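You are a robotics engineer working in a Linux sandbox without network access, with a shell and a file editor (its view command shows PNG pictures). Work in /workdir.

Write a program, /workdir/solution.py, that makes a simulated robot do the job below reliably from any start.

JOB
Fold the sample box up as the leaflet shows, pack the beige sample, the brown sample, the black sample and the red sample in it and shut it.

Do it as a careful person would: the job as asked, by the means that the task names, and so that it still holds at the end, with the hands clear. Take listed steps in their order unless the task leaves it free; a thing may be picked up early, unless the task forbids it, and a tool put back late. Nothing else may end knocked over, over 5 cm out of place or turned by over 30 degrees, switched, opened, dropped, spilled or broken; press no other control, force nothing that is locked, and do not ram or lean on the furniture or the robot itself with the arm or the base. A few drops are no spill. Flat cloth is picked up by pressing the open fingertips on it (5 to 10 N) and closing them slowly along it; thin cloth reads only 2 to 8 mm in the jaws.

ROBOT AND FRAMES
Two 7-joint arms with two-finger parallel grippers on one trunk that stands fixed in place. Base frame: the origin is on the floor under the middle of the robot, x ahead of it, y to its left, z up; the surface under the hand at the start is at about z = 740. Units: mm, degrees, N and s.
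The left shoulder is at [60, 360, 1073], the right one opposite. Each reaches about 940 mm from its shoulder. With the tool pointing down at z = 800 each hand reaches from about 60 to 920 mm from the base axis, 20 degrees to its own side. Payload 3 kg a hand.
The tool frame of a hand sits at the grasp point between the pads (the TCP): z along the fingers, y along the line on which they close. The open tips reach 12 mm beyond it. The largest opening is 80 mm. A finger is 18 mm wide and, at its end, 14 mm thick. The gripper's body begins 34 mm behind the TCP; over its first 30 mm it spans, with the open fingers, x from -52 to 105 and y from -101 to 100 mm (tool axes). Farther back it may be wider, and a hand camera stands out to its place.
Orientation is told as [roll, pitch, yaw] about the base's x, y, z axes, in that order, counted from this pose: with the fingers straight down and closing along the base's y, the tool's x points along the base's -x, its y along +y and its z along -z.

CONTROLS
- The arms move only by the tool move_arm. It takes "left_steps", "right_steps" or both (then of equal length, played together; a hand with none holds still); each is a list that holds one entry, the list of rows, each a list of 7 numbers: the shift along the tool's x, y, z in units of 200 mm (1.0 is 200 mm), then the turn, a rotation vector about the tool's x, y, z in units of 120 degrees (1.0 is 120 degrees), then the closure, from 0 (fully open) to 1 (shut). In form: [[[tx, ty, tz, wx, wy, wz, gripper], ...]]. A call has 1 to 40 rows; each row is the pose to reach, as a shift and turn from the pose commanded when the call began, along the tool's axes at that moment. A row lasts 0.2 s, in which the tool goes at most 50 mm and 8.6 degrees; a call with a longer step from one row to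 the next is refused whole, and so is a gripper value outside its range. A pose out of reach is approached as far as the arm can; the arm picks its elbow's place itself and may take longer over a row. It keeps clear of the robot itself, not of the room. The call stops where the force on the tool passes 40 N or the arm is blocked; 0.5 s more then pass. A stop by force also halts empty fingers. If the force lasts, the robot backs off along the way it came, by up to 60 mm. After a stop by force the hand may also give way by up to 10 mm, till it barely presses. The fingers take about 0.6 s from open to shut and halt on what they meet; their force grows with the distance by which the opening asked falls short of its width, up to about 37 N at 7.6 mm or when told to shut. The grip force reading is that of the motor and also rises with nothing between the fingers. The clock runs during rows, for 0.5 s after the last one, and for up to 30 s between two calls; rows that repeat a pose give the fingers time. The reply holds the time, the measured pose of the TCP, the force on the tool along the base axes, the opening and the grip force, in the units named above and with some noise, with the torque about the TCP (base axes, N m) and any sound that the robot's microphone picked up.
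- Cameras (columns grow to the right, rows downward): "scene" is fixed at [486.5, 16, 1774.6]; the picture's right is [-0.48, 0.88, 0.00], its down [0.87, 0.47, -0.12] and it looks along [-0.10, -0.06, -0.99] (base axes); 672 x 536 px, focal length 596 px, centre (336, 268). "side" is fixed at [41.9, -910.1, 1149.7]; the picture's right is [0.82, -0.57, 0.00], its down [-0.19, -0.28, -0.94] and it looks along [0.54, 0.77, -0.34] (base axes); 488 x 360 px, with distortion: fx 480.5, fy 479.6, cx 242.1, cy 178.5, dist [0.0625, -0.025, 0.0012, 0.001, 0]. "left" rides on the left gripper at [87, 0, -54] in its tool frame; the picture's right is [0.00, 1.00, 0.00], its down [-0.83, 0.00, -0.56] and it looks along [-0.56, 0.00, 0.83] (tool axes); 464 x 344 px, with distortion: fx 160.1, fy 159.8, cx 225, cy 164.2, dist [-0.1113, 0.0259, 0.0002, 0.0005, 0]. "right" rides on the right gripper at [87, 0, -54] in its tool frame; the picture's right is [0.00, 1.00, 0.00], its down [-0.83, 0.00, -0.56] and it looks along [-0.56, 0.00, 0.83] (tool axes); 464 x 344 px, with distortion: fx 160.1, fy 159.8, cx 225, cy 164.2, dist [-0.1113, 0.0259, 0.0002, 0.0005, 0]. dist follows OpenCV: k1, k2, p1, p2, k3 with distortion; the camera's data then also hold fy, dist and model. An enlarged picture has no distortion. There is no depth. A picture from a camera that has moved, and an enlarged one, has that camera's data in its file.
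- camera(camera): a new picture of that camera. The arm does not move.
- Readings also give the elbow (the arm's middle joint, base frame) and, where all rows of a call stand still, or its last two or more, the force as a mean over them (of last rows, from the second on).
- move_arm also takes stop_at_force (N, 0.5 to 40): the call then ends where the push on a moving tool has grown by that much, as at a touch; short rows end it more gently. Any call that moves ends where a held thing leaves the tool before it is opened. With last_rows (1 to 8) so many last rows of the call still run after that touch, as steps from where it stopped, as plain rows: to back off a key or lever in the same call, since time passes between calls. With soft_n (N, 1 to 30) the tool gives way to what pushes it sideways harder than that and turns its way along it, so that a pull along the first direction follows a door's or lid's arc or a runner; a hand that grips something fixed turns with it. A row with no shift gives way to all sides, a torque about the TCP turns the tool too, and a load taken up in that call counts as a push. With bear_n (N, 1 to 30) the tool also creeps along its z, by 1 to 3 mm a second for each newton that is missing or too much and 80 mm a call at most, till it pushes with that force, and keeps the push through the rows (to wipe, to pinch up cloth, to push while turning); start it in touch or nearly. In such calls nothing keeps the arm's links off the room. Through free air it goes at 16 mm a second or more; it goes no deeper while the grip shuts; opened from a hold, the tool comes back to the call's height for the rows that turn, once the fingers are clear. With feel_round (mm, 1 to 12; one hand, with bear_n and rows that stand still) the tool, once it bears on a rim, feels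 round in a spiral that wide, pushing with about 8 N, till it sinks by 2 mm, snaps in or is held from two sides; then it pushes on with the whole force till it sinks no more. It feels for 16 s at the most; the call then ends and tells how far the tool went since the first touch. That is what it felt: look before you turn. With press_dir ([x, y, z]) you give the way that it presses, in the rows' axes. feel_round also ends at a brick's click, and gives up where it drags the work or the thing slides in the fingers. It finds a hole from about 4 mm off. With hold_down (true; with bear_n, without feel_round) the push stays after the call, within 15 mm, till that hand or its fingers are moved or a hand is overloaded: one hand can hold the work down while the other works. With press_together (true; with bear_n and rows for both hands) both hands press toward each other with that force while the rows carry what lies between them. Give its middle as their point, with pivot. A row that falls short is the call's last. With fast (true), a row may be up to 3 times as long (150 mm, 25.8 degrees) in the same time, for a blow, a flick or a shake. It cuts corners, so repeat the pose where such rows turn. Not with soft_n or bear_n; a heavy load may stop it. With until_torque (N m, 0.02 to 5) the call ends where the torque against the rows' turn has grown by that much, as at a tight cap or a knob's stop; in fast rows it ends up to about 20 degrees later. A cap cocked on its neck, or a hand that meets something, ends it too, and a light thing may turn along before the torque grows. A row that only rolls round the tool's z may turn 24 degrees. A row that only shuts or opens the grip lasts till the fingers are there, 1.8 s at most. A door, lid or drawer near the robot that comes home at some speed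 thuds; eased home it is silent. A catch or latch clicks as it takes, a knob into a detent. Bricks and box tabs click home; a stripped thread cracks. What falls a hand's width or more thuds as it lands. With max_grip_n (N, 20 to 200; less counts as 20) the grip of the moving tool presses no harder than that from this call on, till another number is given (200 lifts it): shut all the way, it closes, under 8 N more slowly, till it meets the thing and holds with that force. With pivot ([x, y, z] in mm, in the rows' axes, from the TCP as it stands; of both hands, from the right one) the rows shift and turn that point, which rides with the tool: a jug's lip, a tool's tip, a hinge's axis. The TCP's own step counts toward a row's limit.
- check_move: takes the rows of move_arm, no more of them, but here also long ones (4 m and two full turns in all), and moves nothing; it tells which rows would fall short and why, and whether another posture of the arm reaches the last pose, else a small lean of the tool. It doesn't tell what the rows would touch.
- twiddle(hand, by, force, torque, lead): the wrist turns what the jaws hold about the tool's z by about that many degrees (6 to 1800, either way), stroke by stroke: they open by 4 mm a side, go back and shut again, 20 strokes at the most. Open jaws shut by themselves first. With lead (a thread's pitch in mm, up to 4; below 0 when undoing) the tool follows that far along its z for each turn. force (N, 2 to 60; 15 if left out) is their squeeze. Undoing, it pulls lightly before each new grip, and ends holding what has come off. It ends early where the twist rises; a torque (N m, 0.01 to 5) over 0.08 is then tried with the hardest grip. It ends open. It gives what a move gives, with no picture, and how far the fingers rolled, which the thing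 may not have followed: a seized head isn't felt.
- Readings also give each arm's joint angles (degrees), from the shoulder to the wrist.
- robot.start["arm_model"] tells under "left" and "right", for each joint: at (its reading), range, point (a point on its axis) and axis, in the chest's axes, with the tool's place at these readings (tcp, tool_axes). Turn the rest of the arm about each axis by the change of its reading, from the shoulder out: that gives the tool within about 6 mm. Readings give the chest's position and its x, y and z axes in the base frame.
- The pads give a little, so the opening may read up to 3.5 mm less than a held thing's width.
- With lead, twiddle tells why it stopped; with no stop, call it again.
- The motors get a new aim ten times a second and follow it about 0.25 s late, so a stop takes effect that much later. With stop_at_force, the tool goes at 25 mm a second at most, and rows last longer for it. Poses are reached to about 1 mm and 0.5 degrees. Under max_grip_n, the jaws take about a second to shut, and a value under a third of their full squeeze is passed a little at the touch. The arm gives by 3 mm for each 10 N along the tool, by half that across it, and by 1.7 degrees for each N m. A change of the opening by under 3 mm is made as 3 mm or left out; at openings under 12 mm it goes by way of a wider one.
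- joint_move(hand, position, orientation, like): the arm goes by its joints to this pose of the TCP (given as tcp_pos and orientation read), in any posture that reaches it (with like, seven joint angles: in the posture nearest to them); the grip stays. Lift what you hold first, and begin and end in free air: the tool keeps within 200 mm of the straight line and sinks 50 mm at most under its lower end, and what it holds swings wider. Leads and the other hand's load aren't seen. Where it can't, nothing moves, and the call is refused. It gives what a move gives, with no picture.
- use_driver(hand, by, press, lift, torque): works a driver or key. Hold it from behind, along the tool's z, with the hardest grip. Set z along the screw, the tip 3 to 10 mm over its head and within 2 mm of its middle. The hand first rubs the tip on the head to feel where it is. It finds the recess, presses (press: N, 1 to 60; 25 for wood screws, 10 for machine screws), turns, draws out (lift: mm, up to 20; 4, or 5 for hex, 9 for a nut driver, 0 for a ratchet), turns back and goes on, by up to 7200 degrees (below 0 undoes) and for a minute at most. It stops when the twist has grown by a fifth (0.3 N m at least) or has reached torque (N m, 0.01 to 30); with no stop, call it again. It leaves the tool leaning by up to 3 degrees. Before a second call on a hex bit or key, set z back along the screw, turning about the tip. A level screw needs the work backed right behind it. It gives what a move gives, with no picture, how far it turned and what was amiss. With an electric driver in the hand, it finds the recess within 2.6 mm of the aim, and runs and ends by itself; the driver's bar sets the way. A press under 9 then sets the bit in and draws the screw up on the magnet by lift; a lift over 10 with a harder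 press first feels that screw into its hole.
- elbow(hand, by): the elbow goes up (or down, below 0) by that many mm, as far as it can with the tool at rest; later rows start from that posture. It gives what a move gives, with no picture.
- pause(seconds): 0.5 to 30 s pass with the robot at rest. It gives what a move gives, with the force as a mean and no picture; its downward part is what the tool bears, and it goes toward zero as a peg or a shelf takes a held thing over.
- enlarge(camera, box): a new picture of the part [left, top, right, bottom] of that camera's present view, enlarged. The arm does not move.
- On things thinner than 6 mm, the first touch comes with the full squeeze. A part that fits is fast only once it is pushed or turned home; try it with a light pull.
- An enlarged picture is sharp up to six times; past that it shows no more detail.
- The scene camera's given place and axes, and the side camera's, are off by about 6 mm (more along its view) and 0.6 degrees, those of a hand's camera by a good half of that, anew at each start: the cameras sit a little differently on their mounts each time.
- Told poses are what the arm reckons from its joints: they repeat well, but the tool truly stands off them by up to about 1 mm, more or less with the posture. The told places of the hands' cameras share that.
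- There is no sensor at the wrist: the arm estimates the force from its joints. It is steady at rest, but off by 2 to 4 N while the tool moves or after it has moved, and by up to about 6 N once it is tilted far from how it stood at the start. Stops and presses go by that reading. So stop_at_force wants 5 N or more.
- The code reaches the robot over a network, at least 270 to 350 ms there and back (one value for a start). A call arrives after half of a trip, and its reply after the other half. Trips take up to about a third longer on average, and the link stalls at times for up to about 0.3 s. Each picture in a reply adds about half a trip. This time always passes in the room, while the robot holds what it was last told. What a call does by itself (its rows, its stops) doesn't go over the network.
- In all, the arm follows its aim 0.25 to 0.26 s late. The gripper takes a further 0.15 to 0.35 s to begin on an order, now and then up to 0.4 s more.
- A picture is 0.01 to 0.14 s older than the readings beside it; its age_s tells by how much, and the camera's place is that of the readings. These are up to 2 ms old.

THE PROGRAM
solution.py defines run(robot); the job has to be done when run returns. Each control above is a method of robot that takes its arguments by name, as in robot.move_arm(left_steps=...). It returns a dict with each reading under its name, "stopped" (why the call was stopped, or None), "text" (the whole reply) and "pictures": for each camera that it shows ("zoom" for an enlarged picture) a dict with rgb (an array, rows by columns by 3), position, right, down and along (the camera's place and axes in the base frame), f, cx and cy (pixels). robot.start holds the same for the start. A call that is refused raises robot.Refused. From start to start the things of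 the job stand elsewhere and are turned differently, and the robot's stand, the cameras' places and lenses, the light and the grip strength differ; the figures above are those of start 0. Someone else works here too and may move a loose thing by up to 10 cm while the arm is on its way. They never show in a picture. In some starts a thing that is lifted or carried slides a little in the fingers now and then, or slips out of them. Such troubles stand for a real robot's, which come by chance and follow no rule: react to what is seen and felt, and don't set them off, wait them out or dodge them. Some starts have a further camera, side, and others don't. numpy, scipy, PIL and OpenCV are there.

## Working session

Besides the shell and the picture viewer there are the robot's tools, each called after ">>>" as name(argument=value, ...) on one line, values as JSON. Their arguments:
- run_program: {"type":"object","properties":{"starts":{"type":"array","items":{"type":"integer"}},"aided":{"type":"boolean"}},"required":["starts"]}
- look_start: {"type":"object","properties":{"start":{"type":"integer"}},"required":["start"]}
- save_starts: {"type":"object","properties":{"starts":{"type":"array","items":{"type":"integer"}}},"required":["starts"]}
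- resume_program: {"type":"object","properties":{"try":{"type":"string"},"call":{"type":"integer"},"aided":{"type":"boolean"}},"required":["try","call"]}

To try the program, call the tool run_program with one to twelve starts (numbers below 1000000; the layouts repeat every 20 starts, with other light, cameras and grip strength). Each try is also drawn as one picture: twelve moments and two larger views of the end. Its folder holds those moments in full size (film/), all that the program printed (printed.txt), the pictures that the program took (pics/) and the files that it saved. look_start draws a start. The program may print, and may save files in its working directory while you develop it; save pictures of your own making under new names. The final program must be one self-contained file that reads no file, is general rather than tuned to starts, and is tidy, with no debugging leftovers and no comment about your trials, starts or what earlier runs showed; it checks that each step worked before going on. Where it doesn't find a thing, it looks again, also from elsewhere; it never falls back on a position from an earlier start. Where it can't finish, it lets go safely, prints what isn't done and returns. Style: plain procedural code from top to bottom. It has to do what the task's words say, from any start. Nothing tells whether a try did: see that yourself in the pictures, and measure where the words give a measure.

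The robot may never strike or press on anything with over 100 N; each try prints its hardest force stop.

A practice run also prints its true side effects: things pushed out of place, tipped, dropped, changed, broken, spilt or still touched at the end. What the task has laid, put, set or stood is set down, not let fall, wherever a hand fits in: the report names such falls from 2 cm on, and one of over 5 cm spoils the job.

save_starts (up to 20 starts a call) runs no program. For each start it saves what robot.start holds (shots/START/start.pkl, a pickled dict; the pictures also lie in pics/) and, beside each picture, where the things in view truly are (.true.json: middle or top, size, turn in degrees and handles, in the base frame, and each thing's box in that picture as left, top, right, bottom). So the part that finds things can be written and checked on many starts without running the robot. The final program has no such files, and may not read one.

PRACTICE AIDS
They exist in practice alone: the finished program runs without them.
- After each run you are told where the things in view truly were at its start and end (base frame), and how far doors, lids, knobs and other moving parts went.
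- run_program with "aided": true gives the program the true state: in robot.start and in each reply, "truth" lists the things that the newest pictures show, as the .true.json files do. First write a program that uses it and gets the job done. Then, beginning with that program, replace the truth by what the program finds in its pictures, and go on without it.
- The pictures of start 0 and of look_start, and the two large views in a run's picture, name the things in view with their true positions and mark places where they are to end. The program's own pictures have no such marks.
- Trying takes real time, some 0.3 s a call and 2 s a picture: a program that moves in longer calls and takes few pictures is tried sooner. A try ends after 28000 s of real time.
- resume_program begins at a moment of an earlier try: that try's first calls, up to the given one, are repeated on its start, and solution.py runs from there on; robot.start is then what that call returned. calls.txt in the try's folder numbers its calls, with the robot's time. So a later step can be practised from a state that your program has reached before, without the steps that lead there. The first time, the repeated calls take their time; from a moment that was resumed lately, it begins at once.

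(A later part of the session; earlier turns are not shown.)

View /tmp/v.png

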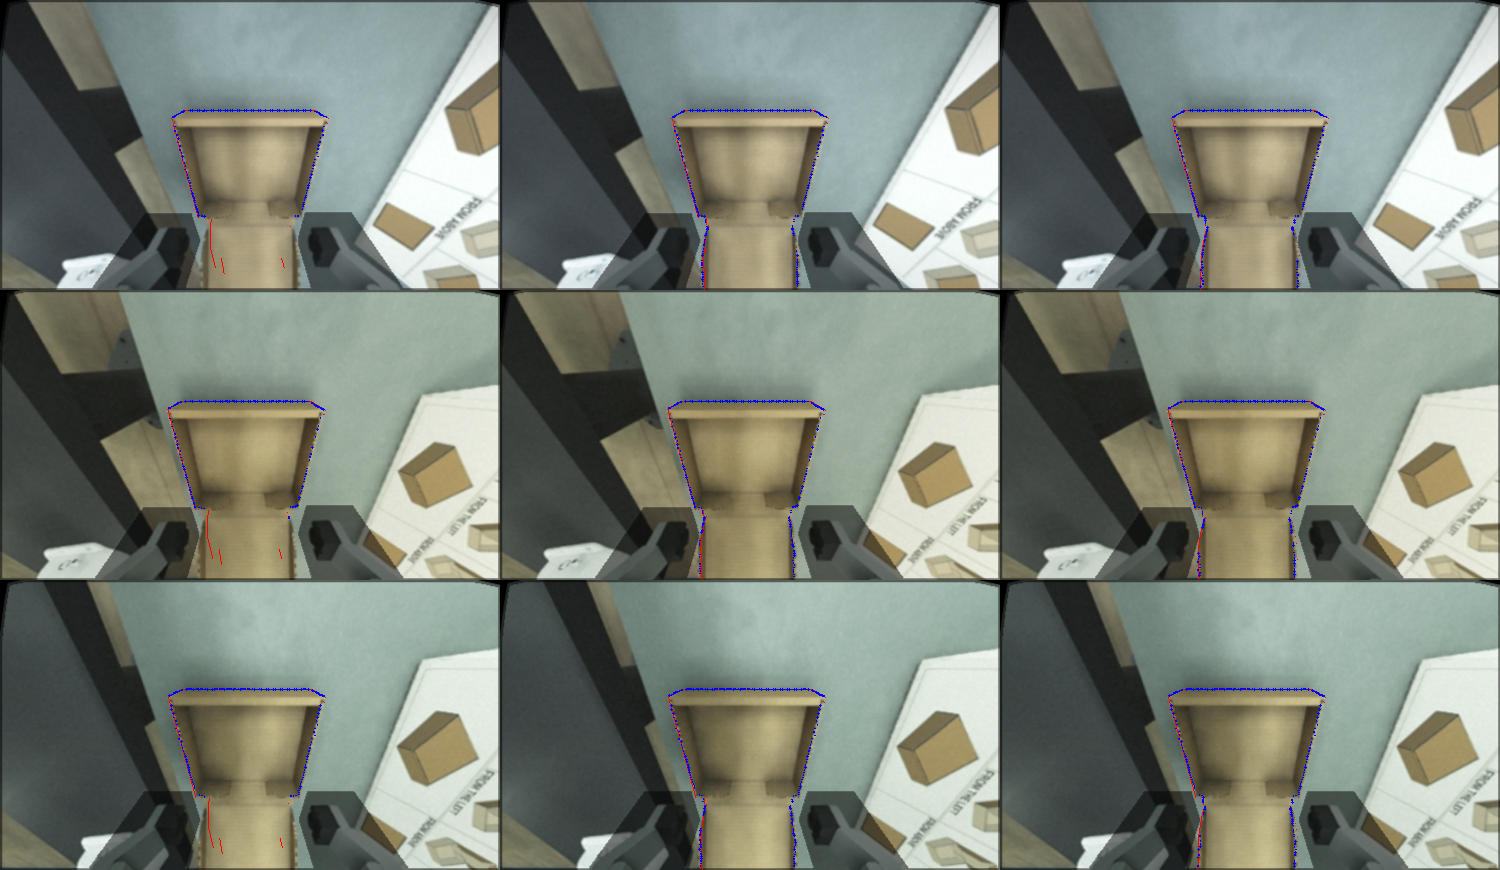

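```bash
cd /workdir && ls && ls dev backup && wc -l dev/p*.py && cat dev/build.sh
```

```text
__pycache__
backup
dev
pics
runs
shots
solution.py
start0
backup:
solution_060.py

dev:
build.sh
chk.py
dry.py
e1.py
e2.py
e3.py
e4_shut.py
e5.py
e6.py
e7.py
hook.py
kin.py
lib.py
lockstat.py
mk.sh
model.py
off.py
ov.py
p0_head.py
p1_motion.py
p2_vision.py
p2b_things.py
p3_job.py
pol.py
res.sh
smoke.py
st1.py
sum.sh
swings.py
tops.py
view.py
  102 dev/p0_head.py
  195 dev/p1_motion.py
  256 dev/p2_vision.py
  138 dev/p2b_things.py
  756 dev/p3_job.py
   24 dev/pol.py
 1471 total
#!/bin/bash
# build.sh            -> final solution.py
# build.sh dev [first last [state.pkl]] -> with the logging hook
cd /workdir; cat dev/p0_head.py dev/p1_motion.py dev/p2_vision.py dev/p2b_things.py dev/p3_job.py > /tmp/main.py
if [ "$1" = dev ]; then
  (cat /tmp/main.py; echo "FIRST,LAST=${2:-0},${3:-99}"; if [ -n "$4" ]; then echo "STATE='$(gzip -c $4 | base64 -w0)'"; else echo "STATE=None"; fi; cat dev/hook.py $5) > solution.py
else cp /tmp/main.py solution.py; fi
python3 -m py_compile solution.py && wc -l solution.py
```

```bash
cd /workdir && cat dev/p0_head.py dev/p1_motion.py
```

```text
"""Fold the sample box, pack the four samples in it and shut it.

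Places on the box are given in its own frame: the origin lies on the table under the middle of its
floor, Y points to the front wall (the robot's left) and X away from the robot.  Lengths are in mm,
angles in degrees.  A hand's pose is (TCP position, tool axes, opening) in the base frame.
"""
from types import SimpleNamespace

import cv2
import numpy as np
from scipy.optimize import least_squares, linear_sum_assignment
from scipy.spatial.transform import Rotation

HANDS = ("left", "right")
COLOURS = ("beige", "brown", "black", "red")
TABLE = 740.0
UP = np.array([0.0, 0.0, 1.0])
FINGERS_DOWN = np.diag([-1.0, 1.0, -1.0])
SHOULDER = {"left": np.array([60.0, 360.0]), "right": np.array([60.0, -360.0])}
SAMPLE = (66.0, 45.0, 18.0)
CARD = 2.6
TRAY = (-86.6, -80.0), (86.6, 78.0)
HOLD_FORCE = 28.0
GRIP_HEIGHT = 4.0
HAND_OUTLINE = [(-106, 0, 0), (55, 0, 0), (-32, -103, 0), (32, -103, 0), (-32, 103, 0), (32, 103, 0)]
WORK_X, WORK_Y = 520.0, -20.0
BASE = (0.0, 0.0, 0.0)

# The panels of the blank, parents first: parent, a point on the hinge, the way the panel points
# from its hinge, and its outline.  A name ending in + or - is the far or the near one of a pair.
# The floor and the back wall both count their bend from the table, so that either can lie on it.
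PANELS = {}
for name, parent, hinge, way, half in (
        ("floor", None, (0, -81.6), (0, 1), [(86.6, -81.6), (86.6, 81.6)]),
        ("front wall", "floor", (0, 81.6), (0, 1), [(88.2, 81.6), (88.2, 128.5)]),
        ("wall top", "front wall", (0, 128.5), (0, 1), [(84, 128.5), (84, 135.3)]),
        ("inner wall", "wall top", (0, 135.3), (0, 1), [(83.5, 135.3), (80.3, 180.4)]),
        ("back wall", None, (0, -81.6), (0, -1), [(86.2, -128.6), (86.2, -81.6)]),
        ("lid", "back wall", (0, -128.6), (0, -1), [(81.8, -281.7), (81.8, -128.6)]),
        ("flap", "lid", (0, -281.7), (0, -1), [(65.3, -319.8), (77, -281.7)])):
    PANELS[name] = (parent, hinge, way, half + [(-x, y) for x, y in half[::-1]])
for sign, end in ((1, "+"), (-1, "-")):
    for name, parent, hinge, way, outline in (
            ("side", "floor", (86.6, 0), (1, 0), [(86.6, -78.2), (133.4, -78.2), (133.4, 78.2), (86.6, 78.2)]),
            ("back ear", "side" + end, (0, -78.2), (0, -1),
             [(89.7, -132), (121, -132), (131.3, -112.5), (131.3, -78.2), (89.7, -78.2)]),
            ("front ear", "side" + end, (0, 78.2), (0, 1),
             [(89.7, 78.2), (131.3, 78.2), (131.3, 118), (121, 137.8), (89.7, 137.8)]),
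            ("tab", "inner wall", (0, 180.4), (0, 1), [(30, 180.4), (64, 180.4), (62, 183.6), (32, 183.6)]),
            ("wing", "lid", (81.8, 0), (1, 0),
             [(81.8, -275), (120.3, -258.5), (120.3, -176.5), (112.5, -160.5), (103, -146.5), (93, -137.5),
              (81.8, -134)])):
        PANELS[name + end] = (parent, (sign * hinge[0], hinge[1]), (sign * way[0], way[1]),
                              [(sign * x, y) for x, y in outline][::sign])
LID_PANELS = {"back wall", "lid", "flap", "wing+", "wing-"}
SLANT = 36.0    # the bend that the back wall's crease keeps by itself

# What the program knows at the moment; run() fills it in.
S = SimpleNamespace()


class Hitch(Exception):
    """A step went wrong; it may be tried again."""


class Lost(Hitch):
    """The box is not where it was looked for."""


class GiveUp(Exception):
    """A step failed and could not be put right."""


def sin(degrees):
    return np.sin(np.radians(degrees))


def cos(degrees):
    return np.cos(np.radians(degrees))


def turn(axis, degrees):
    return Rotation.from_rotvec(np.radians(degrees) * np.asarray(axis, float)).as_matrix()


def wrap(degrees, lowest=-180.0, span=360.0):
    return (degrees - lowest) % span + lowest


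def place(points, frame):
    """Points of a frame (x, y, yaw) that lies on the table, in the base frame."""
    return np.asarray(points, float) @ turn(UP, frame[2]).T + [frame[0], frame[1], TABLE]


def within(points, frame):
    """Points of the base frame, in a frame (x, y, yaw) that lies on the table."""
    return (np.asarray(points, float) - [frame[0], frame[1], TABLE]) @ turn(UP, frame[2])


def grid(xs, ys, z=0.0):
    x, y = np.meshgrid(xs, ys, indexing="ij")
    return np.stack([x, y, np.full(x.shape, float(z))], -1)


# ---------------------------------------------------------------- moving the hands

def lean(yaw, to_front=0.0, to_far=0.0):
    """A hand that points down, turned by yaw (at 0 it closes along Y, its camera toward -X), with its
    wrist leaning toward +Y and toward +X."""
    return turn([1, 0, 0], -to_front) @ turn([0, 1, 0], to_far) @ turn(UP, yaw)


def at(tip, attitude, opening=0.0, frame=None):
    """The pose that has the middle of the fingertips at a point of the box's frame, or of another."""
    frame = S.box if frame is None else frame
    axes = turn(UP, frame[2]) @ attitude @ FINGERS_DOWN
    return place(tip, frame) - 12 * axes[:, 2], axes, opening


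def measured(hand, reading=None):
    reading = reading or S.reading
    axes = Rotation.from_euler("xyz", reading[hand + "_orientation"], degrees=True).as_matrix() @ FINGERS_DOWN
    return np.array(reading[hand + "_tcp_pos"], float), axes, reading[hand + "_gripper_width"]


def tip_of(hand):
    position, axes, _ = measured(hand)
    return within(position + 12 * axes[:, 2], S.box)


def width(hand):
    return S.reading[hand + "_gripper_width"]


def force(hand):
    return np.array(S.reading[hand + "_ft_force"], float)


def aim_where_it_is(hand):
    S.aim[hand] = (*measured(hand)[:2], S.aim[hand][2])


def shifted(hand, by=(0, 0, 0), opening=None):
    position, axes, now = S.aim[hand]
    return position + by, axes, now if opening is None else opening


def raised(hand, height, opening=None):
    """The hand's pose, lifted till its tips are at least that high."""
    return shifted(hand, UP * max(0.0, TABLE + height + 12 - S.aim[hand][0][2]), opening)


def turn_between(a, b):
    return Rotation.from_matrix(a[1].T @ b[1]).as_rotvec(degrees=True)


def play(ways, step=45.0, rest=0, may_stop=False, **options):
    """Takes each named hand through its poses, in rows of at most step mm, and keeps it at the last one
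    for rest rows.  Returns why the robot stopped, if it did; a stop that wasn't asked for is a hitch."""
    ways = {hand: [S.aim[hand], *(way if isinstance(way, list) else [way])] for hand, way in ways.items()}
    rows = {hand: [] for hand in ways}
    for leg in range(1, max(map(len, ways.values()))):
        ends = {hand: (way[min(leg, len(way)) - 1], way[min(leg, len(way) - 1)]) for hand, way in ways.items()}
        count = int(np.ceil(max(max(np.linalg.norm(b[0] - a[0]) / step, np.linalg.norm(turn_between(a, b)) / 8, 1)
                                for a, b in ends.values())))
        for hand, (a, b) in ends.items():
            rows[hand] += [(a[0] + (b[0] - a[0]) * share, a[1] @ turn(turn_between(a, b), share),
                            a[2] + (b[2] - a[2]) * share) for share in np.arange(1, count + 1) / count]
    for hand in ways:
        rows[hand] += rows[hand][-1:] * rest
        S.holds.pop(hand, None)
    for first in range(0, len(rows[hand]), 40):
        steps = {hand + "_steps": [[[*map(float, (row[0] - S.aim[hand][0]) @ S.aim[hand][1] / 200),
                                     *map(float, turn_between(S.aim[hand], row) / 120),
                                     float(np.clip(1 - row[2] / 80, 0, 1))] for row in rows[hand][first:first + 40]]]
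                 for hand in ways}
        S.reading = S.robot.move_arm(**steps, **options)
        stopped = S.reading["stopped"]
        S.clicks += S.reading["text"].count("click")
        for hand in ways:
            S.aim[hand] = rows[hand][first:first + 40][-1]
            if "out of reach" in S.reading["text"] and np.linalg.norm(measured(hand)[0] - S.aim[hand][0]) > 12:
                stopped = stopped or f"the {hand} hand does not reach"
            if stopped or "bear_n" in options:
                aim_where_it_is(hand)
        if stopped:
            break
    if stopped and "passed its limit" in stopped:
        for hand in HANDS:
            aim_where_it_is(hand)
        for hand, spot in list(S.holds.items()):
            press_down(hand, spot)
    if stopped and not may_stop:
        raise Hitch(stopped)
    return stopped


def move(hand, way, step=45.0, **options):
    return play({hand: way}, step, **options)


def move_both(left, right, step=45.0, **options):
    return play({"left": left, "right": right}, step, **options)


def feel(hand, way, step, newtons):
    """A move that ends at a touch; tells whether it did."""
    return bool(move(hand, way, step, may_stop=True, stop_at_force=newtons))


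def push_through(hand, poses, step, rest):
    """Reaches one pose after the other, going on where snapping card has stopped the robot."""
    for pose in poses:
        if all(move(hand, pose, step, rest=rest, may_stop=True) for _ in range(3)):
            raise Hitch("the hand is blocked")


def settle(hand, way, step=45.0):
    """A move that ends at rest in free air, where the reading can correct the aim."""
    move(hand, way, step, rest=2)
    aim_where_it_is(hand)


def wait(seconds):
    S.reading = S.robot.pause(seconds=seconds)


def set_opening(hand, opening):
    move(hand, shifted(hand, opening=opening))


def swing(hand, pose, flare=100, droop=35):
    """Goes to a pose in free air by the joints, into a posture with the upper arm flared outward and
    drooping by about these angles, or straight there if the robot finds no such way."""
    position, axes, opening = pose
    mirror = -1 if hand == "left" else 1
    out = position[:2] - SHOULDER[hand]
    bearing = mirror * np.degrees(np.arctan2(out[1], out[0]))
    yaw = wrap(mirror * np.degrees(np.arctan2(-axes[1, 0], -axes[0, 0])), -110)
    for flare in (flare, flare - 40, flare - 80):
        posture = [bearing - 0.7 * flare, droop, flare, 120, -0.7 * flare, droop, bearing - yaw + 0.6 * flare]
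        try:
            S.reading = S.robot.joint_move(
                hand=hand, position=[float(v) for v in position], like=[float(v) for v in posture],
                orientation=Rotation.from_matrix(axes @ FINGERS_DOWN).as_euler("xyz", degrees=True).tolist())
            break
        except S.robot.Refused:
            continue
    else:
        move(hand, pose, rest=2)
    aim_where_it_is(hand)
    if S.reading["stopped"]:
        raise Hitch(S.reading["stopped"])
    if abs(opening - S.aim[hand][2]) > 1:
        set_opening(hand, opening)


def press_down(hand, spot, ease=(0, 0, 0)):
    """Bears on the card and keeps that push while the other hand works."""
    down = (-UP @ S.aim[hand][1]).tolist()
    move(hand, shifted(hand, ease), rest=3, bear_n=HOLD_FORCE, hold_down=True, press_dir=down)
    S.holds[hand] = spot


def withdraw(hand):
    """Takes a hand off the work and to its waiting place on its own side."""
    if 2 < width(hand) < 25 and S.aim[hand][2] < 1:
        set_opening(hand, 34)
    height = 230 if S.bends["floor"] or S.bends["back wall"] else 130
    if tip_of(hand)[2] < height - 30:
        move(hand, shifted(hand, -40 * S.aim[hand][1][:, 2]), rest=1, may_stop=True)
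        aim_where_it_is(hand)
    position, axes, opening = raised(hand, height)
    waiting = np.array([np.clip(S.box[0], 470, 560), 320 if hand == "left" else -420, position[2]])
    if np.linalg.norm(waiting - S.aim[hand][0]) > 15:
        move(hand, [(position, axes, opening), (waiting, axes, opening)], may_stop=True)
        aim_where_it_is(hand)


def withdraw_both():
    """The hand that holds the card goes last; that is the left one, unless the right one presses on it."""
    for hand in HANDS if "right" in S.holds else HANDS[::-1]:
        withdraw(hand)


def attempt(what, step, *arguments):
    """Runs a step till it works, clearing the hands after each hitch."""
    for _ in range(5):
        try:
            return step(*arguments)
        except Hitch as hitch:
            print(f"{what}: {hitch}")
            withdraw_both()
            if isinstance(hitch, Lost):
                locate_from_above()
                withdraw("left")
    raise GiveUp(f"could not {what}")
```

```bash
cd /workdir && cat dev/p3_job.py | head -420
```

```text
# ---------------------------------------------------------------- getting ready

def survey():
    """Finds the blank and the table from high up, with both hands' cameras."""
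    views = []
    for x, tilt in ((620, 0), (470, 20)):
        move_both(at([x, 200, 335], lean(0, 0, tilt), 80, BASE), at([x, -200, 335], lean(0, 0, tilt), 80, BASE), rest=2)
        views += [look(hand) for hand in HANDS]
    S.tint = {hand: table_tint([view for view in views if view.hand == hand]) for hand in HANDS}
    fits = [fit_box([view], search_box(view, (520, -150, 0), 300, np.arange(-60, 61, 3))) for view in views]
    fit = max(fits, key=lambda fit: fit.hits)
    if fit.hits < 60:
        raise Hitch("the blank was not seen")
    S.box = fit.frame
    map_table(views)
    return views


def calibrate_cameras():
    """Looks at the blank from two heights, with the hands turned two ways, which shows how the cameras sit."""
    def station(hand, height):
        return at([x, y + (120 if hand == "left" else -200), height], lean(yaws[hand]), 80, BASE)

    x, y = np.clip(S.box[0], 450, 640), np.clip(S.box[1], -270, -60)
    views = []
    for yaws in ({"right": 90, "left": -90}, {"right": 180, "left": 0}):
        for hand in yaws:
            swing(hand, station(hand, 200))
        for height in (70, 200):
            play({hand: station(hand, height) for hand in HANDS}, rest=2)
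            views += [look(hand) for hand in HANDS]
    start = fit_box(views[-1:], search_box(views[-1], S.box, 130, S.box[2] + np.arange(-39, 40, 3)))
    fit = fit_box(views, start.frame, cameras=HANDS, reaches=(12, 7, 4, 2, 2))
    if fit.share < 0.7:
        S.camera_error = {hand: np.zeros(6) for hand in HANDS}
        raise Hitch("the views of the blank do not agree")
    S.box = fit.frame


def look_for_samples(wanted, views=()):
    """Looks from one place after another till the wanted samples are seen."""
    missing = set(wanted) - (see_samples(views, (570, 110), 400, 2) if views else set())
    for x, y, yaw in ((580, 200, 0), (480, 160, -180), (580, 260, -90), (680, 120, 0), (560, -40, 0), (440, 0, -180)):
        if not missing:
            return
        move("left", raised("left", 290))
        swing("left", at([x, y, 290], lean(yaw), 80, BASE))
        missing -= see_samples([look("left")], (x, y), 330, 2)
    if missing:
        raise GiveUp(f"could not find the {' and '.join(sorted(missing))} sample")


def work_place():
    """The box's place for folding: square, between the arms, on the table and clear of the leaflet."""
    hands_reach = [(232, -90, 0), (232, -20, 0), (215, -270, 0), (215, -200, 0), (195, 130, 0), (140, 190, 0)]
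    chosen = None
    for x in range(350, 670, 5):
        frame = np.array([x, np.interp(x, (360, 410), (0, WORK_Y)), 0.0])
        gap = room(S.to_leaflet, place(hands_reach, frame)).min()
        if chosen is not None and gap < np.interp(x, (380, 420), (4, 14)):
            break
        chosen = frame
        if x >= WORK_X and room(S.to_edge, frame) > 170 or x >= 600 and room(S.to_edge, frame) > 115:
            break
    return chosen


def rectangle_gap(points, frame, low, high):
    """How far points of the base frame lie outside a rectangle that is given in another frame."""
    local = within(points, frame)[..., :2]
    beyond = np.maximum(np.subtract(low, local), local - high)
    return np.linalg.norm(np.maximum(beyond, 0), axis=-1) + np.minimum(beyond.max(-1), 0)


def out_of_the_way(points):
    """By how much samples at these points keep clear of the blank's way, the folding and the leaflet."""
    gaps = [rectangle_gap(points, S.box + share * (S.work - S.box), (-140, -325), (140, 190)) - 55
            for share in np.linspace(0, 1, 9)]
    gaps += [rectangle_gap(points, S.work, (-180, -360), (180, 240)) - 45, room(S.to_leaflet, points) - 120,
             740 - np.linalg.norm(points[..., :2] - SHOULDER["left"], axis=-1)]
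    return np.min(gaps, axis=0)


def leaflet_gap(start, end):
    """How near the straight way between two points comes to the leaflet."""
    start, end = np.asarray(start)[..., :2], np.asarray(end)[..., :2]
    return np.min([room(S.to_leaflet, start + share * (end - start)) for share in np.linspace(0, 1, 12)], axis=0)


def best_grip(colour, lengthwise_only):
    """The grip on a sample that leaves the hand most room: (frame, lean, opening, sample's width, room).
    For a sample far from the shoulder or close to it, the wrist leans toward a middling reach."""
    x, y, yaw = S.samples[colour]
    half = np.array(SAMPLE[:2]) / 2
    out = np.array([x, y]) - SHOULDER["left"]
    reach = np.linalg.norm(out)
    grips = []
    for quarter in (90, 270) if lengthwise_only else (0, 90, 180, 270):
        frame = np.array([x, y, wrap(yaw + quarter, -225)])
        span = SAMPLE[0] if quarter % 180 else SAMPLE[1]
        opening = min(80, span + 20)
        outward = out @ [cos(frame[2]), sin(frame[2])] / reach
        tilt = 0.0 if 300 < reach < 760 else -18.0 if (outward > 0) == (reach > 500) else 30.0
        wrist = reach + 207 * sin(tilt) * outward
        fingers = place([(u, s * (opening / 2 + v), 0) for u in (-10, 0, 10) for v in (0, 7, 15)
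                         for s in (1, -1)], frame)
        body = place(np.add(HAND_OUTLINE, [tilt, 0, 0]), frame)
        gaps = [rectangle_gap(fingers, other, -half, half).min() for name, other in S.samples.items() if name != colour]
        gaps += [room(S.to_leaflet, body).min() - 5, 785 - wrist, wrist - 280, 15]
        if S.bends["front wall"]:
            gaps.append(np.abs(rectangle_gap(fingers, S.box, *TRAY)).min() - 4)
        grips.append((min(gaps) - abs(frame[2] + 45) / 40, (frame, tilt, opening, span, min(gaps))))
    return max(grips, key=lambda grip: grip[0])[1]


def hover(frame, tilt, opening, height):
    """Brings the left hand over a sample.  From afar it swings there above whatever is in the way, and comes
    to a sample near the shoulder from further out."""
    pose = at([0, 0, height], lean(0, 0, tilt), opening, frame)
    if np.linalg.norm(pose[0] - S.aim["left"][0]) > 130 or np.linalg.norm(turn_between(pose, S.aim["left"])) > 40:
        travel = 120 if leaflet_gap(S.aim["left"][0], frame) > 170 else 290
        out = frame[:2] - SHOULDER["left"]
        further = frame + [*out * max(0, 400 / np.linalg.norm(out) - 1), 0]
        move("left", raised("left", travel))
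        swing("left", at([0, 0, travel], lean(0, 0, tilt), opening, further))
    settle("left", pose)


def take(colour, lengthwise_only):
    """Picks a sample up with the left hand and returns the grip, or None if it can't be taken squarely by its ends
    when that is asked."""
    for count in range(6):
        frame, tilt, opening, span, gap = best_grip(colour, lengthwise_only)
        if lengthwise_only and (gap < 2 or tilt):
            return None
        hover(frame, tilt, opening, 40 if count else 90)
        before = S.samples[colour]
        if colour not in see_samples([look("left")], frame[:2], 160, 1):
            look_for_samples([colour])
        if count and np.linalg.norm(S.samples[colour][:2] - before[:2]) < 4:
            break
    frame, tilt, opening, span, gap = best_grip(colour, lengthwise_only)
    hover(frame, tilt, opening, 30)
    low = GRIP_HEIGHT + 9 * abs(sin(tilt))
    if not lower(at([0, 0, low], lean(0, 0, tilt), opening, frame)):
        raise Hitch(f"the fingers came down on something at the {colour} sample")
    set_opening("left", 0)
    if abs(width("left") - span + 1) > 4:
        set_opening("left", 80)
        raise Hitch(f"the {colour} sample is not between the fingers")
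    return frame, tilt, opening, span


def lower(pose):
    """Lowers the left hand till it touches something; tells whether it came within 3 mm of the pose."""
    for _ in range(4):
        before = measured("left")[0][2]
        if not feel("left", pose, 5, 7) or measured("left")[0][2] - pose[0][2] < 3:
            return True
        if before - measured("left")[0][2] < 1:
            break
    return False


def check_hold(colour, span):
    """If the sample is lost, the fingers open and that is a hitch."""
    if abs(width("left") - span + 1) > 5:
        set_opening("left", 80)
        S.samples[colour][:2] = S.aim["left"][0][:2]
        raise Hitch("the sample slipped out of the fingers")


def carry(colour, way, span):
    """Carries the held sample along a way."""
    stopped = move("left", way, 25, rest=1, may_stop=True)
    check_hold(colour, span)
    if stopped:
        move("left", [raised("left", 75), (way[-1][0] + 45 * UP, *way[-1][1:]), way[-1]], 25, rest=1, may_stop=True)
        check_hold(colour, span)


def at_the_tray(frame):
    """Whether a sample there has to be lifted over the walls to get away."""
    return S.bends["front wall"] and rectangle_gap([*frame[:2], TABLE], S.box, *TRAY) < 45


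def put_aside(colour, grip):
    """Sets the held sample down on the nearest free spot that is out of the way."""
    frame, tilt, opening, span = grip
    spots = grid(np.arange(300, 820, 10), np.arange(100, 480, 10), TABLE).reshape(-1, 3)
    margins = [out_of_the_way(spots), room(S.to_edge, spots) - 55,
               np.linalg.norm(spots[:, :2] - SHOULDER["left"], axis=1) - 380,
               leaflet_gap(frame, spots) - min(120, room(S.to_leaflet, frame)) + 10]
    margins += [np.linalg.norm(spots[:, :2] - other[:2], axis=1) - 100 for name, other in S.samples.items()
                if name != colour]
    value = np.minimum(np.min(margins, axis=0), 10) - np.linalg.norm(spots[:, :2] - frame[:2], axis=1) / 50
    spot = np.array([*spots[value.argmax(), :2], frame[2]])
    low = GRIP_HEIGHT + 9 * abs(sin(tilt))
    height = low + (70 if at_the_tray(S.aim["left"][0]) else 25)
    carry(colour, [raised("left", height), at([0, 0, height], lean(0, 0, tilt), 0, spot)], span)
    lower(at([0, 0, low - 1], lean(0, 0, tilt), 0, spot))
    set_opening("left", opening)
    S.samples[colour] = np.array([*spot[:2], S.samples[colour][2]])
    move("left", raised("left", 60))


def park(colour):
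    put_aside(colour, take(colour, False))


def clear_the_way():
    """Parks the samples that lie in the way, those first that the fingers have most room at."""
    for _ in range(8):
        in_the_way = [colour for colour, (x, y, _) in S.samples.items() if out_of_the_way(np.array([x, y, TABLE])) < -8]
        if not in_the_way:
            return
        colour = max(in_the_way, key=lambda colour: min(best_grip(colour, False)[4], 8) + S.samples[colour][1] / 100)
        attempt(f"move the {colour} sample aside", park, colour)


def slide_blank():
    """Slides the blank to the work place under a fingertip of each hand."""
    def pads(frame, height):
        poses = {}
        for hand, y, outward in (("left", 40, 12), ("right", -220, -12)):
            far = np.linalg.norm(place([0, y, 0], start)[:2] - SHOULDER[hand]) > 690
            poses[hand] = at([0, y, height], turn(UP, -frame[2]) @ lean(0, outward, -15 if far else 15), 0, frame)
        return poses

    start = S.box
    withdraw_both()
    for hand in ("right", "left"):
        swing(hand, pads(start, 110)[hand])
    for _ in range(14):
        locate("right")
        off = S.work - S.box
        if abs(off[0]) < 6 and abs(off[1]) < 10 and abs(off[2]) < 2:
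            return
        start = S.box
        play(pads(start, 14), rest=1)
        play(pads(start, 3.5), 4)
        count = int((np.linalg.norm(off[:2]) + 3.5 * abs(off[2])) / 12) + 2
        frames = [start + off * share for share in np.arange(1, count + 1) / count]
        play({hand: [pads(frame, 3.5)[hand] for frame in frames] for hand in HANDS}, rest=1, may_stop=True, bear_n=12)
        S.box = min(frames, key=lambda frame: sum(np.linalg.norm(pose[0] - S.aim[hand][0])
                                                  for hand, pose in pads(frame, 3.5).items()))
        move_both(raised("left", 110), raised("right", 110), rest=1)
        for hand in HANDS:
            aim_where_it_is(hand)
    raise Hitch("the blank does not follow the fingers")


# ---------------------------------------------------------------- folding

# Where a hand holds the card down, the Y and height from which it looks beforehand, and from where the
# other hand, which works, looks at the card.
ON_FRONT = SimpleNamespace(hand="left", point=(0, 95), attitude=lean(0, 0, 10), opening=80, lookout=(95, 130),
                           worker="right", viewpoint=((0, -200, 150), lean(90)))
ON_BACK = SimpleNamespace(hand="right", point=(0, -100), attitude=lean(180, 0, -10), opening=80, lookout=(-100, 130),
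                          worker="left", viewpoint=((0, 115, 130), lean(-90)))
ON_LID_END = SimpleNamespace(hand="right", point=(20, -270), attitude=lean(90, -19), opening=0, lookout=(-268, 80),
                             worker="left", viewpoint=((0, -130, 200), lean(-90, 8)))
ON_LID = SimpleNamespace(hand="left", point=(0, -171), attitude=lean(-90, 13), opening=0, lookout=(-110, 200),
                         worker="right", viewpoint=((40, -280, 140), lean(90, -8)))


def hold_down(spot):
    """Has one hand press on the flat card, unless it does so already."""
    def fingers(height):
        return at([*spot.point, height], spot.attitude, spot.opening)

    hand = spot.hand
    if S.holds.get(hand) is spot:
        return
    withdraw_both()
    swing(hand, at([spot.point[0], *spot.lookout], spot.attitude, spot.opening))
    locate(hand)
    settle(hand, [fingers(spot.lookout[1] - 30), fingers(9.5)])
    before = force(hand)
    move(hand, fingers(4 - 0.3 * HOLD_FORCE), 3, may_stop=True)
    press_down(hand, spot)
    sideways = (force(hand) - before) * [1, 1, 0]
    if np.linalg.norm(sideways) > 3:
        press_down(hand, spot, 0.3 * sideways)


def inspect(spot, opening=0):
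    """With the card held down at a spot, the other hand looks where the box is; returns the view."""
    hold_down(spot)
    pose = at(*spot.viewpoint, opening)
    if np.linalg.norm(pose[0] - S.aim[spot.worker][0]) > 15:
        swing(spot.worker, pose)
    view = locate(spot.worker)
    if np.linalg.norm(tip_of(spot.hand)[:2] - spot.point) > 9:
        raise Hitch("the card has moved under the holding hand")
    return view


def touch_table(hand, pose_at):
    """The height at which the fingertips meet the table, felt for along pose_at(height); beyond the
    table's edge, the height at which they would."""
    expected = 0.4 + 10 * np.linalg.norm(pose_at(0)[1][:2, 2])
    settle(hand, [pose_at(height) for height in (70, 10, 4)])
    for _ in range(3):
        if not feel(hand, pose_at(-2.5), 0.7, 5):
            break
        touch = (measured(hand)[0] - pose_at(0)[0])[2]
        if touch < expected + 0.6:
            return touch
    return expected


def crease(spot, name, along, attitude, top, seconds, rest, attitude_over=None):
    """Folds a panel with the back of the closed fingers: lifts it by its edge, gets under it, bends it
    over to top and waits there, so that it springs back to about rest."""
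    _, hinge, way, outline = PANELS[name]
    way = np.array([*way, 0.0])
    root = np.array([*hinge, 0.0]) + along * (1 - np.abs(way) - UP)
    depth = max((np.array([*corner, 0.0]) - root) @ way for corner in outline)
    attitude_over = attitude if attitude_over is None else attitude_over

    def finger(out, height, attitude=attitude):
        back = attitude[:, 1] * np.sign(attitude[:, 1] @ way)
        return at(root + out * way + height * UP + 14 * back, attitude)

    def arc(radius, angles, attitude=attitude):
        return [finger(radius * cos(angle), radius * sin(angle) + table, attitude) for angle in angles]

    hand = spot.worker
    inspect(spot)
    swing(hand, finger(depth + 7, 100))
    unloaded = force(hand)
    table = touch_table(hand, lambda height: finger(depth + 7, height))
    S.springy |= {name} | {child for child, panel in PANELS.items() if panel[0] == name}
    S.bends[name] = rest
    move(hand, [finger(depth + out, table + 0.3) for out in (7, 0, -3, -6)]
         + arc(depth - 7, (10, 20, 30, 40, 48)), 6, rest=1)
    move(hand, [finger(depth + 4, table + 0.65 * depth), finger(depth + 4, table + 2.3)], 10, rest=1)
    under = [finger(depth * cos(angle) - 4.2, table + max(1.7, depth * (sin(angle) - 0.25)))
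             for angle in (15, 22, 31, 40, 50, 62, 75)]
    if feel(hand, under[:4], 6, 14):
        raise Hitch("the finger did not get under the panel")
    move(hand, under[4:], 6)
    move(hand, arc(0.765 * depth, np.linspace(90, top, 6), attitude_over), 8, rest=1)
    wait(seconds)
    push = np.linalg.norm(force(hand) - unloaded)
    move(hand, arc(0.765 * depth, [110], attitude_over) + [finger(22, 0.8 * depth), finger(22, 100)], 15)
    if name.startswith("side") and push < 4 or still_out(inspect(spot), name):
        raise Hitch("the finger missed the panel")


def fold_side(end):
    crease(ON_FRONT, "side" + end, -55, lean(90, -5), 161, 8, 88)


def fold_ear(hand, name):
    """Swings an ear in between the sides with the pad of the outer finger."""
    spot = ON_FRONT if hand == "right" else ON_BACK
    across, along = (1 if name.endswith("+") else -1), (1 if hand == "left" else -1)

    def pad(inward, out, height, tilt=0, opening=46):
        attitude = lean(-90 * along, 5 * along, across * tilt)
        return at([across * (63.6 - inward), along * (78.2 + out), height], attitude, opening)

    inspect(spot, 80)
    swing(hand, pad(-28, 44, 100, 6, 80), droop=70 if across < 0 and S.box[0] < 450 else 35)
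    settle(hand, [pad(-37, 44, 55, 3, 80), pad(-37, 44, 13, 3, 80)], 25)
    move(hand, pad(-28, 44, 13, 6), rest=2)
    S.bends[name] = 84.0
    move(hand, [pad(36 * sin(angle) - 5, 36 * cos(angle) + 10, 13, 6) for angle in (-10, 5, 20, 35, 50)]
               + [pad(32, 24, 17, 3), pad(43, 10, 22)], 8)
    move(hand, [pad(10 + 36 * sin(angle), 10 + 36 * cos(angle), 22) for angle in np.linspace(105, 155, 4)], 10, rest=6)
    move(hand, [pad(44, 0, 22), pad(44, 8, 100)], 15)
    if still_out(inspect(spot, 46), name):
        raise Hitch("the ear still stands out")


def straighten_sides():
    """Nudges both sides upright, so that the ears lie low enough for the front wall to roll over them."""
    inspect(ON_BACK, 36)
    for across in (-1, 1):
        move("left", [at([across * 94, 52, height], lean(-90, 8), 36) for height in (90, 33)])
        move("left", at([across * 70, 52, 33], lean(-90, 8), 36), 6, rest=2)
        move("left", [at([across * 84, 52, height], lean(-90, 8), 36) for height in (33, 90)], 15)


def finger_edge(y, height, tilt, opening, x, to_far, back=0):
    """The left hand across the front wall, with the tip of its rear finger at y and height: the pad's
    corner, or with back=14 the back's."""
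    reach = back + opening / 2
    return at([x, y + reach * cos(tilt), height - reach * sin(tilt)], lean(0, tilt, to_far), opening)


def front_lies_flat():
    return still_out(look("left"), "inner wall", "wall top", "front wall")


def raise_front_wall():
    """Lifts the front strip by its edge, hooks the front finger behind it and stands the wall up."""
    hinge, depth = 81.6, 102.2

    def finger(out, height):
        return finger_edge(hinge + out, height, 0, 0, 45, 6, back=14)

    def hook(out, height, x=45, to_far=0):
        return at([x, hinge + out - 40 * cos(20), height + table + 40 * sin(20)], lean(0, 20, to_far), 80)

    table = touch_table("left", lambda height: finger(depth + 7, height))
    move("left", [finger(depth + out, table + 0.3) for out in (7, 0, -3, -6)]
         + [finger((depth - 7 - angle / 4) * cos(angle), (depth - 7 - angle / 4) * sin(angle) + table)
            for angle in (6, 12, 20, 28, 36)], 8, rest=5)
    move("left", [finger(depth + 10, 60), hook(depth + 8, 60), hook(depth + 8, 6)], 20, rest=1)
    move("left", [hook(96, 7), hook(82, 18), hook(66, 42), hook(42, 62, 52, 5), hook(14, 68, 58, 10),
                  hook(0, 70, 58, 10)], 8, rest=15)
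    move("left", [hook(45, 66, 58, 10), hook(75, 66, 58, 10), hook(75, 130, 58, 10)], 15)
    settle("left", at([45, 170, 130], lean(0, 0, 6), 80))
    if front_lies_flat():
        raise Hitch("the front wall still lies flat")
```

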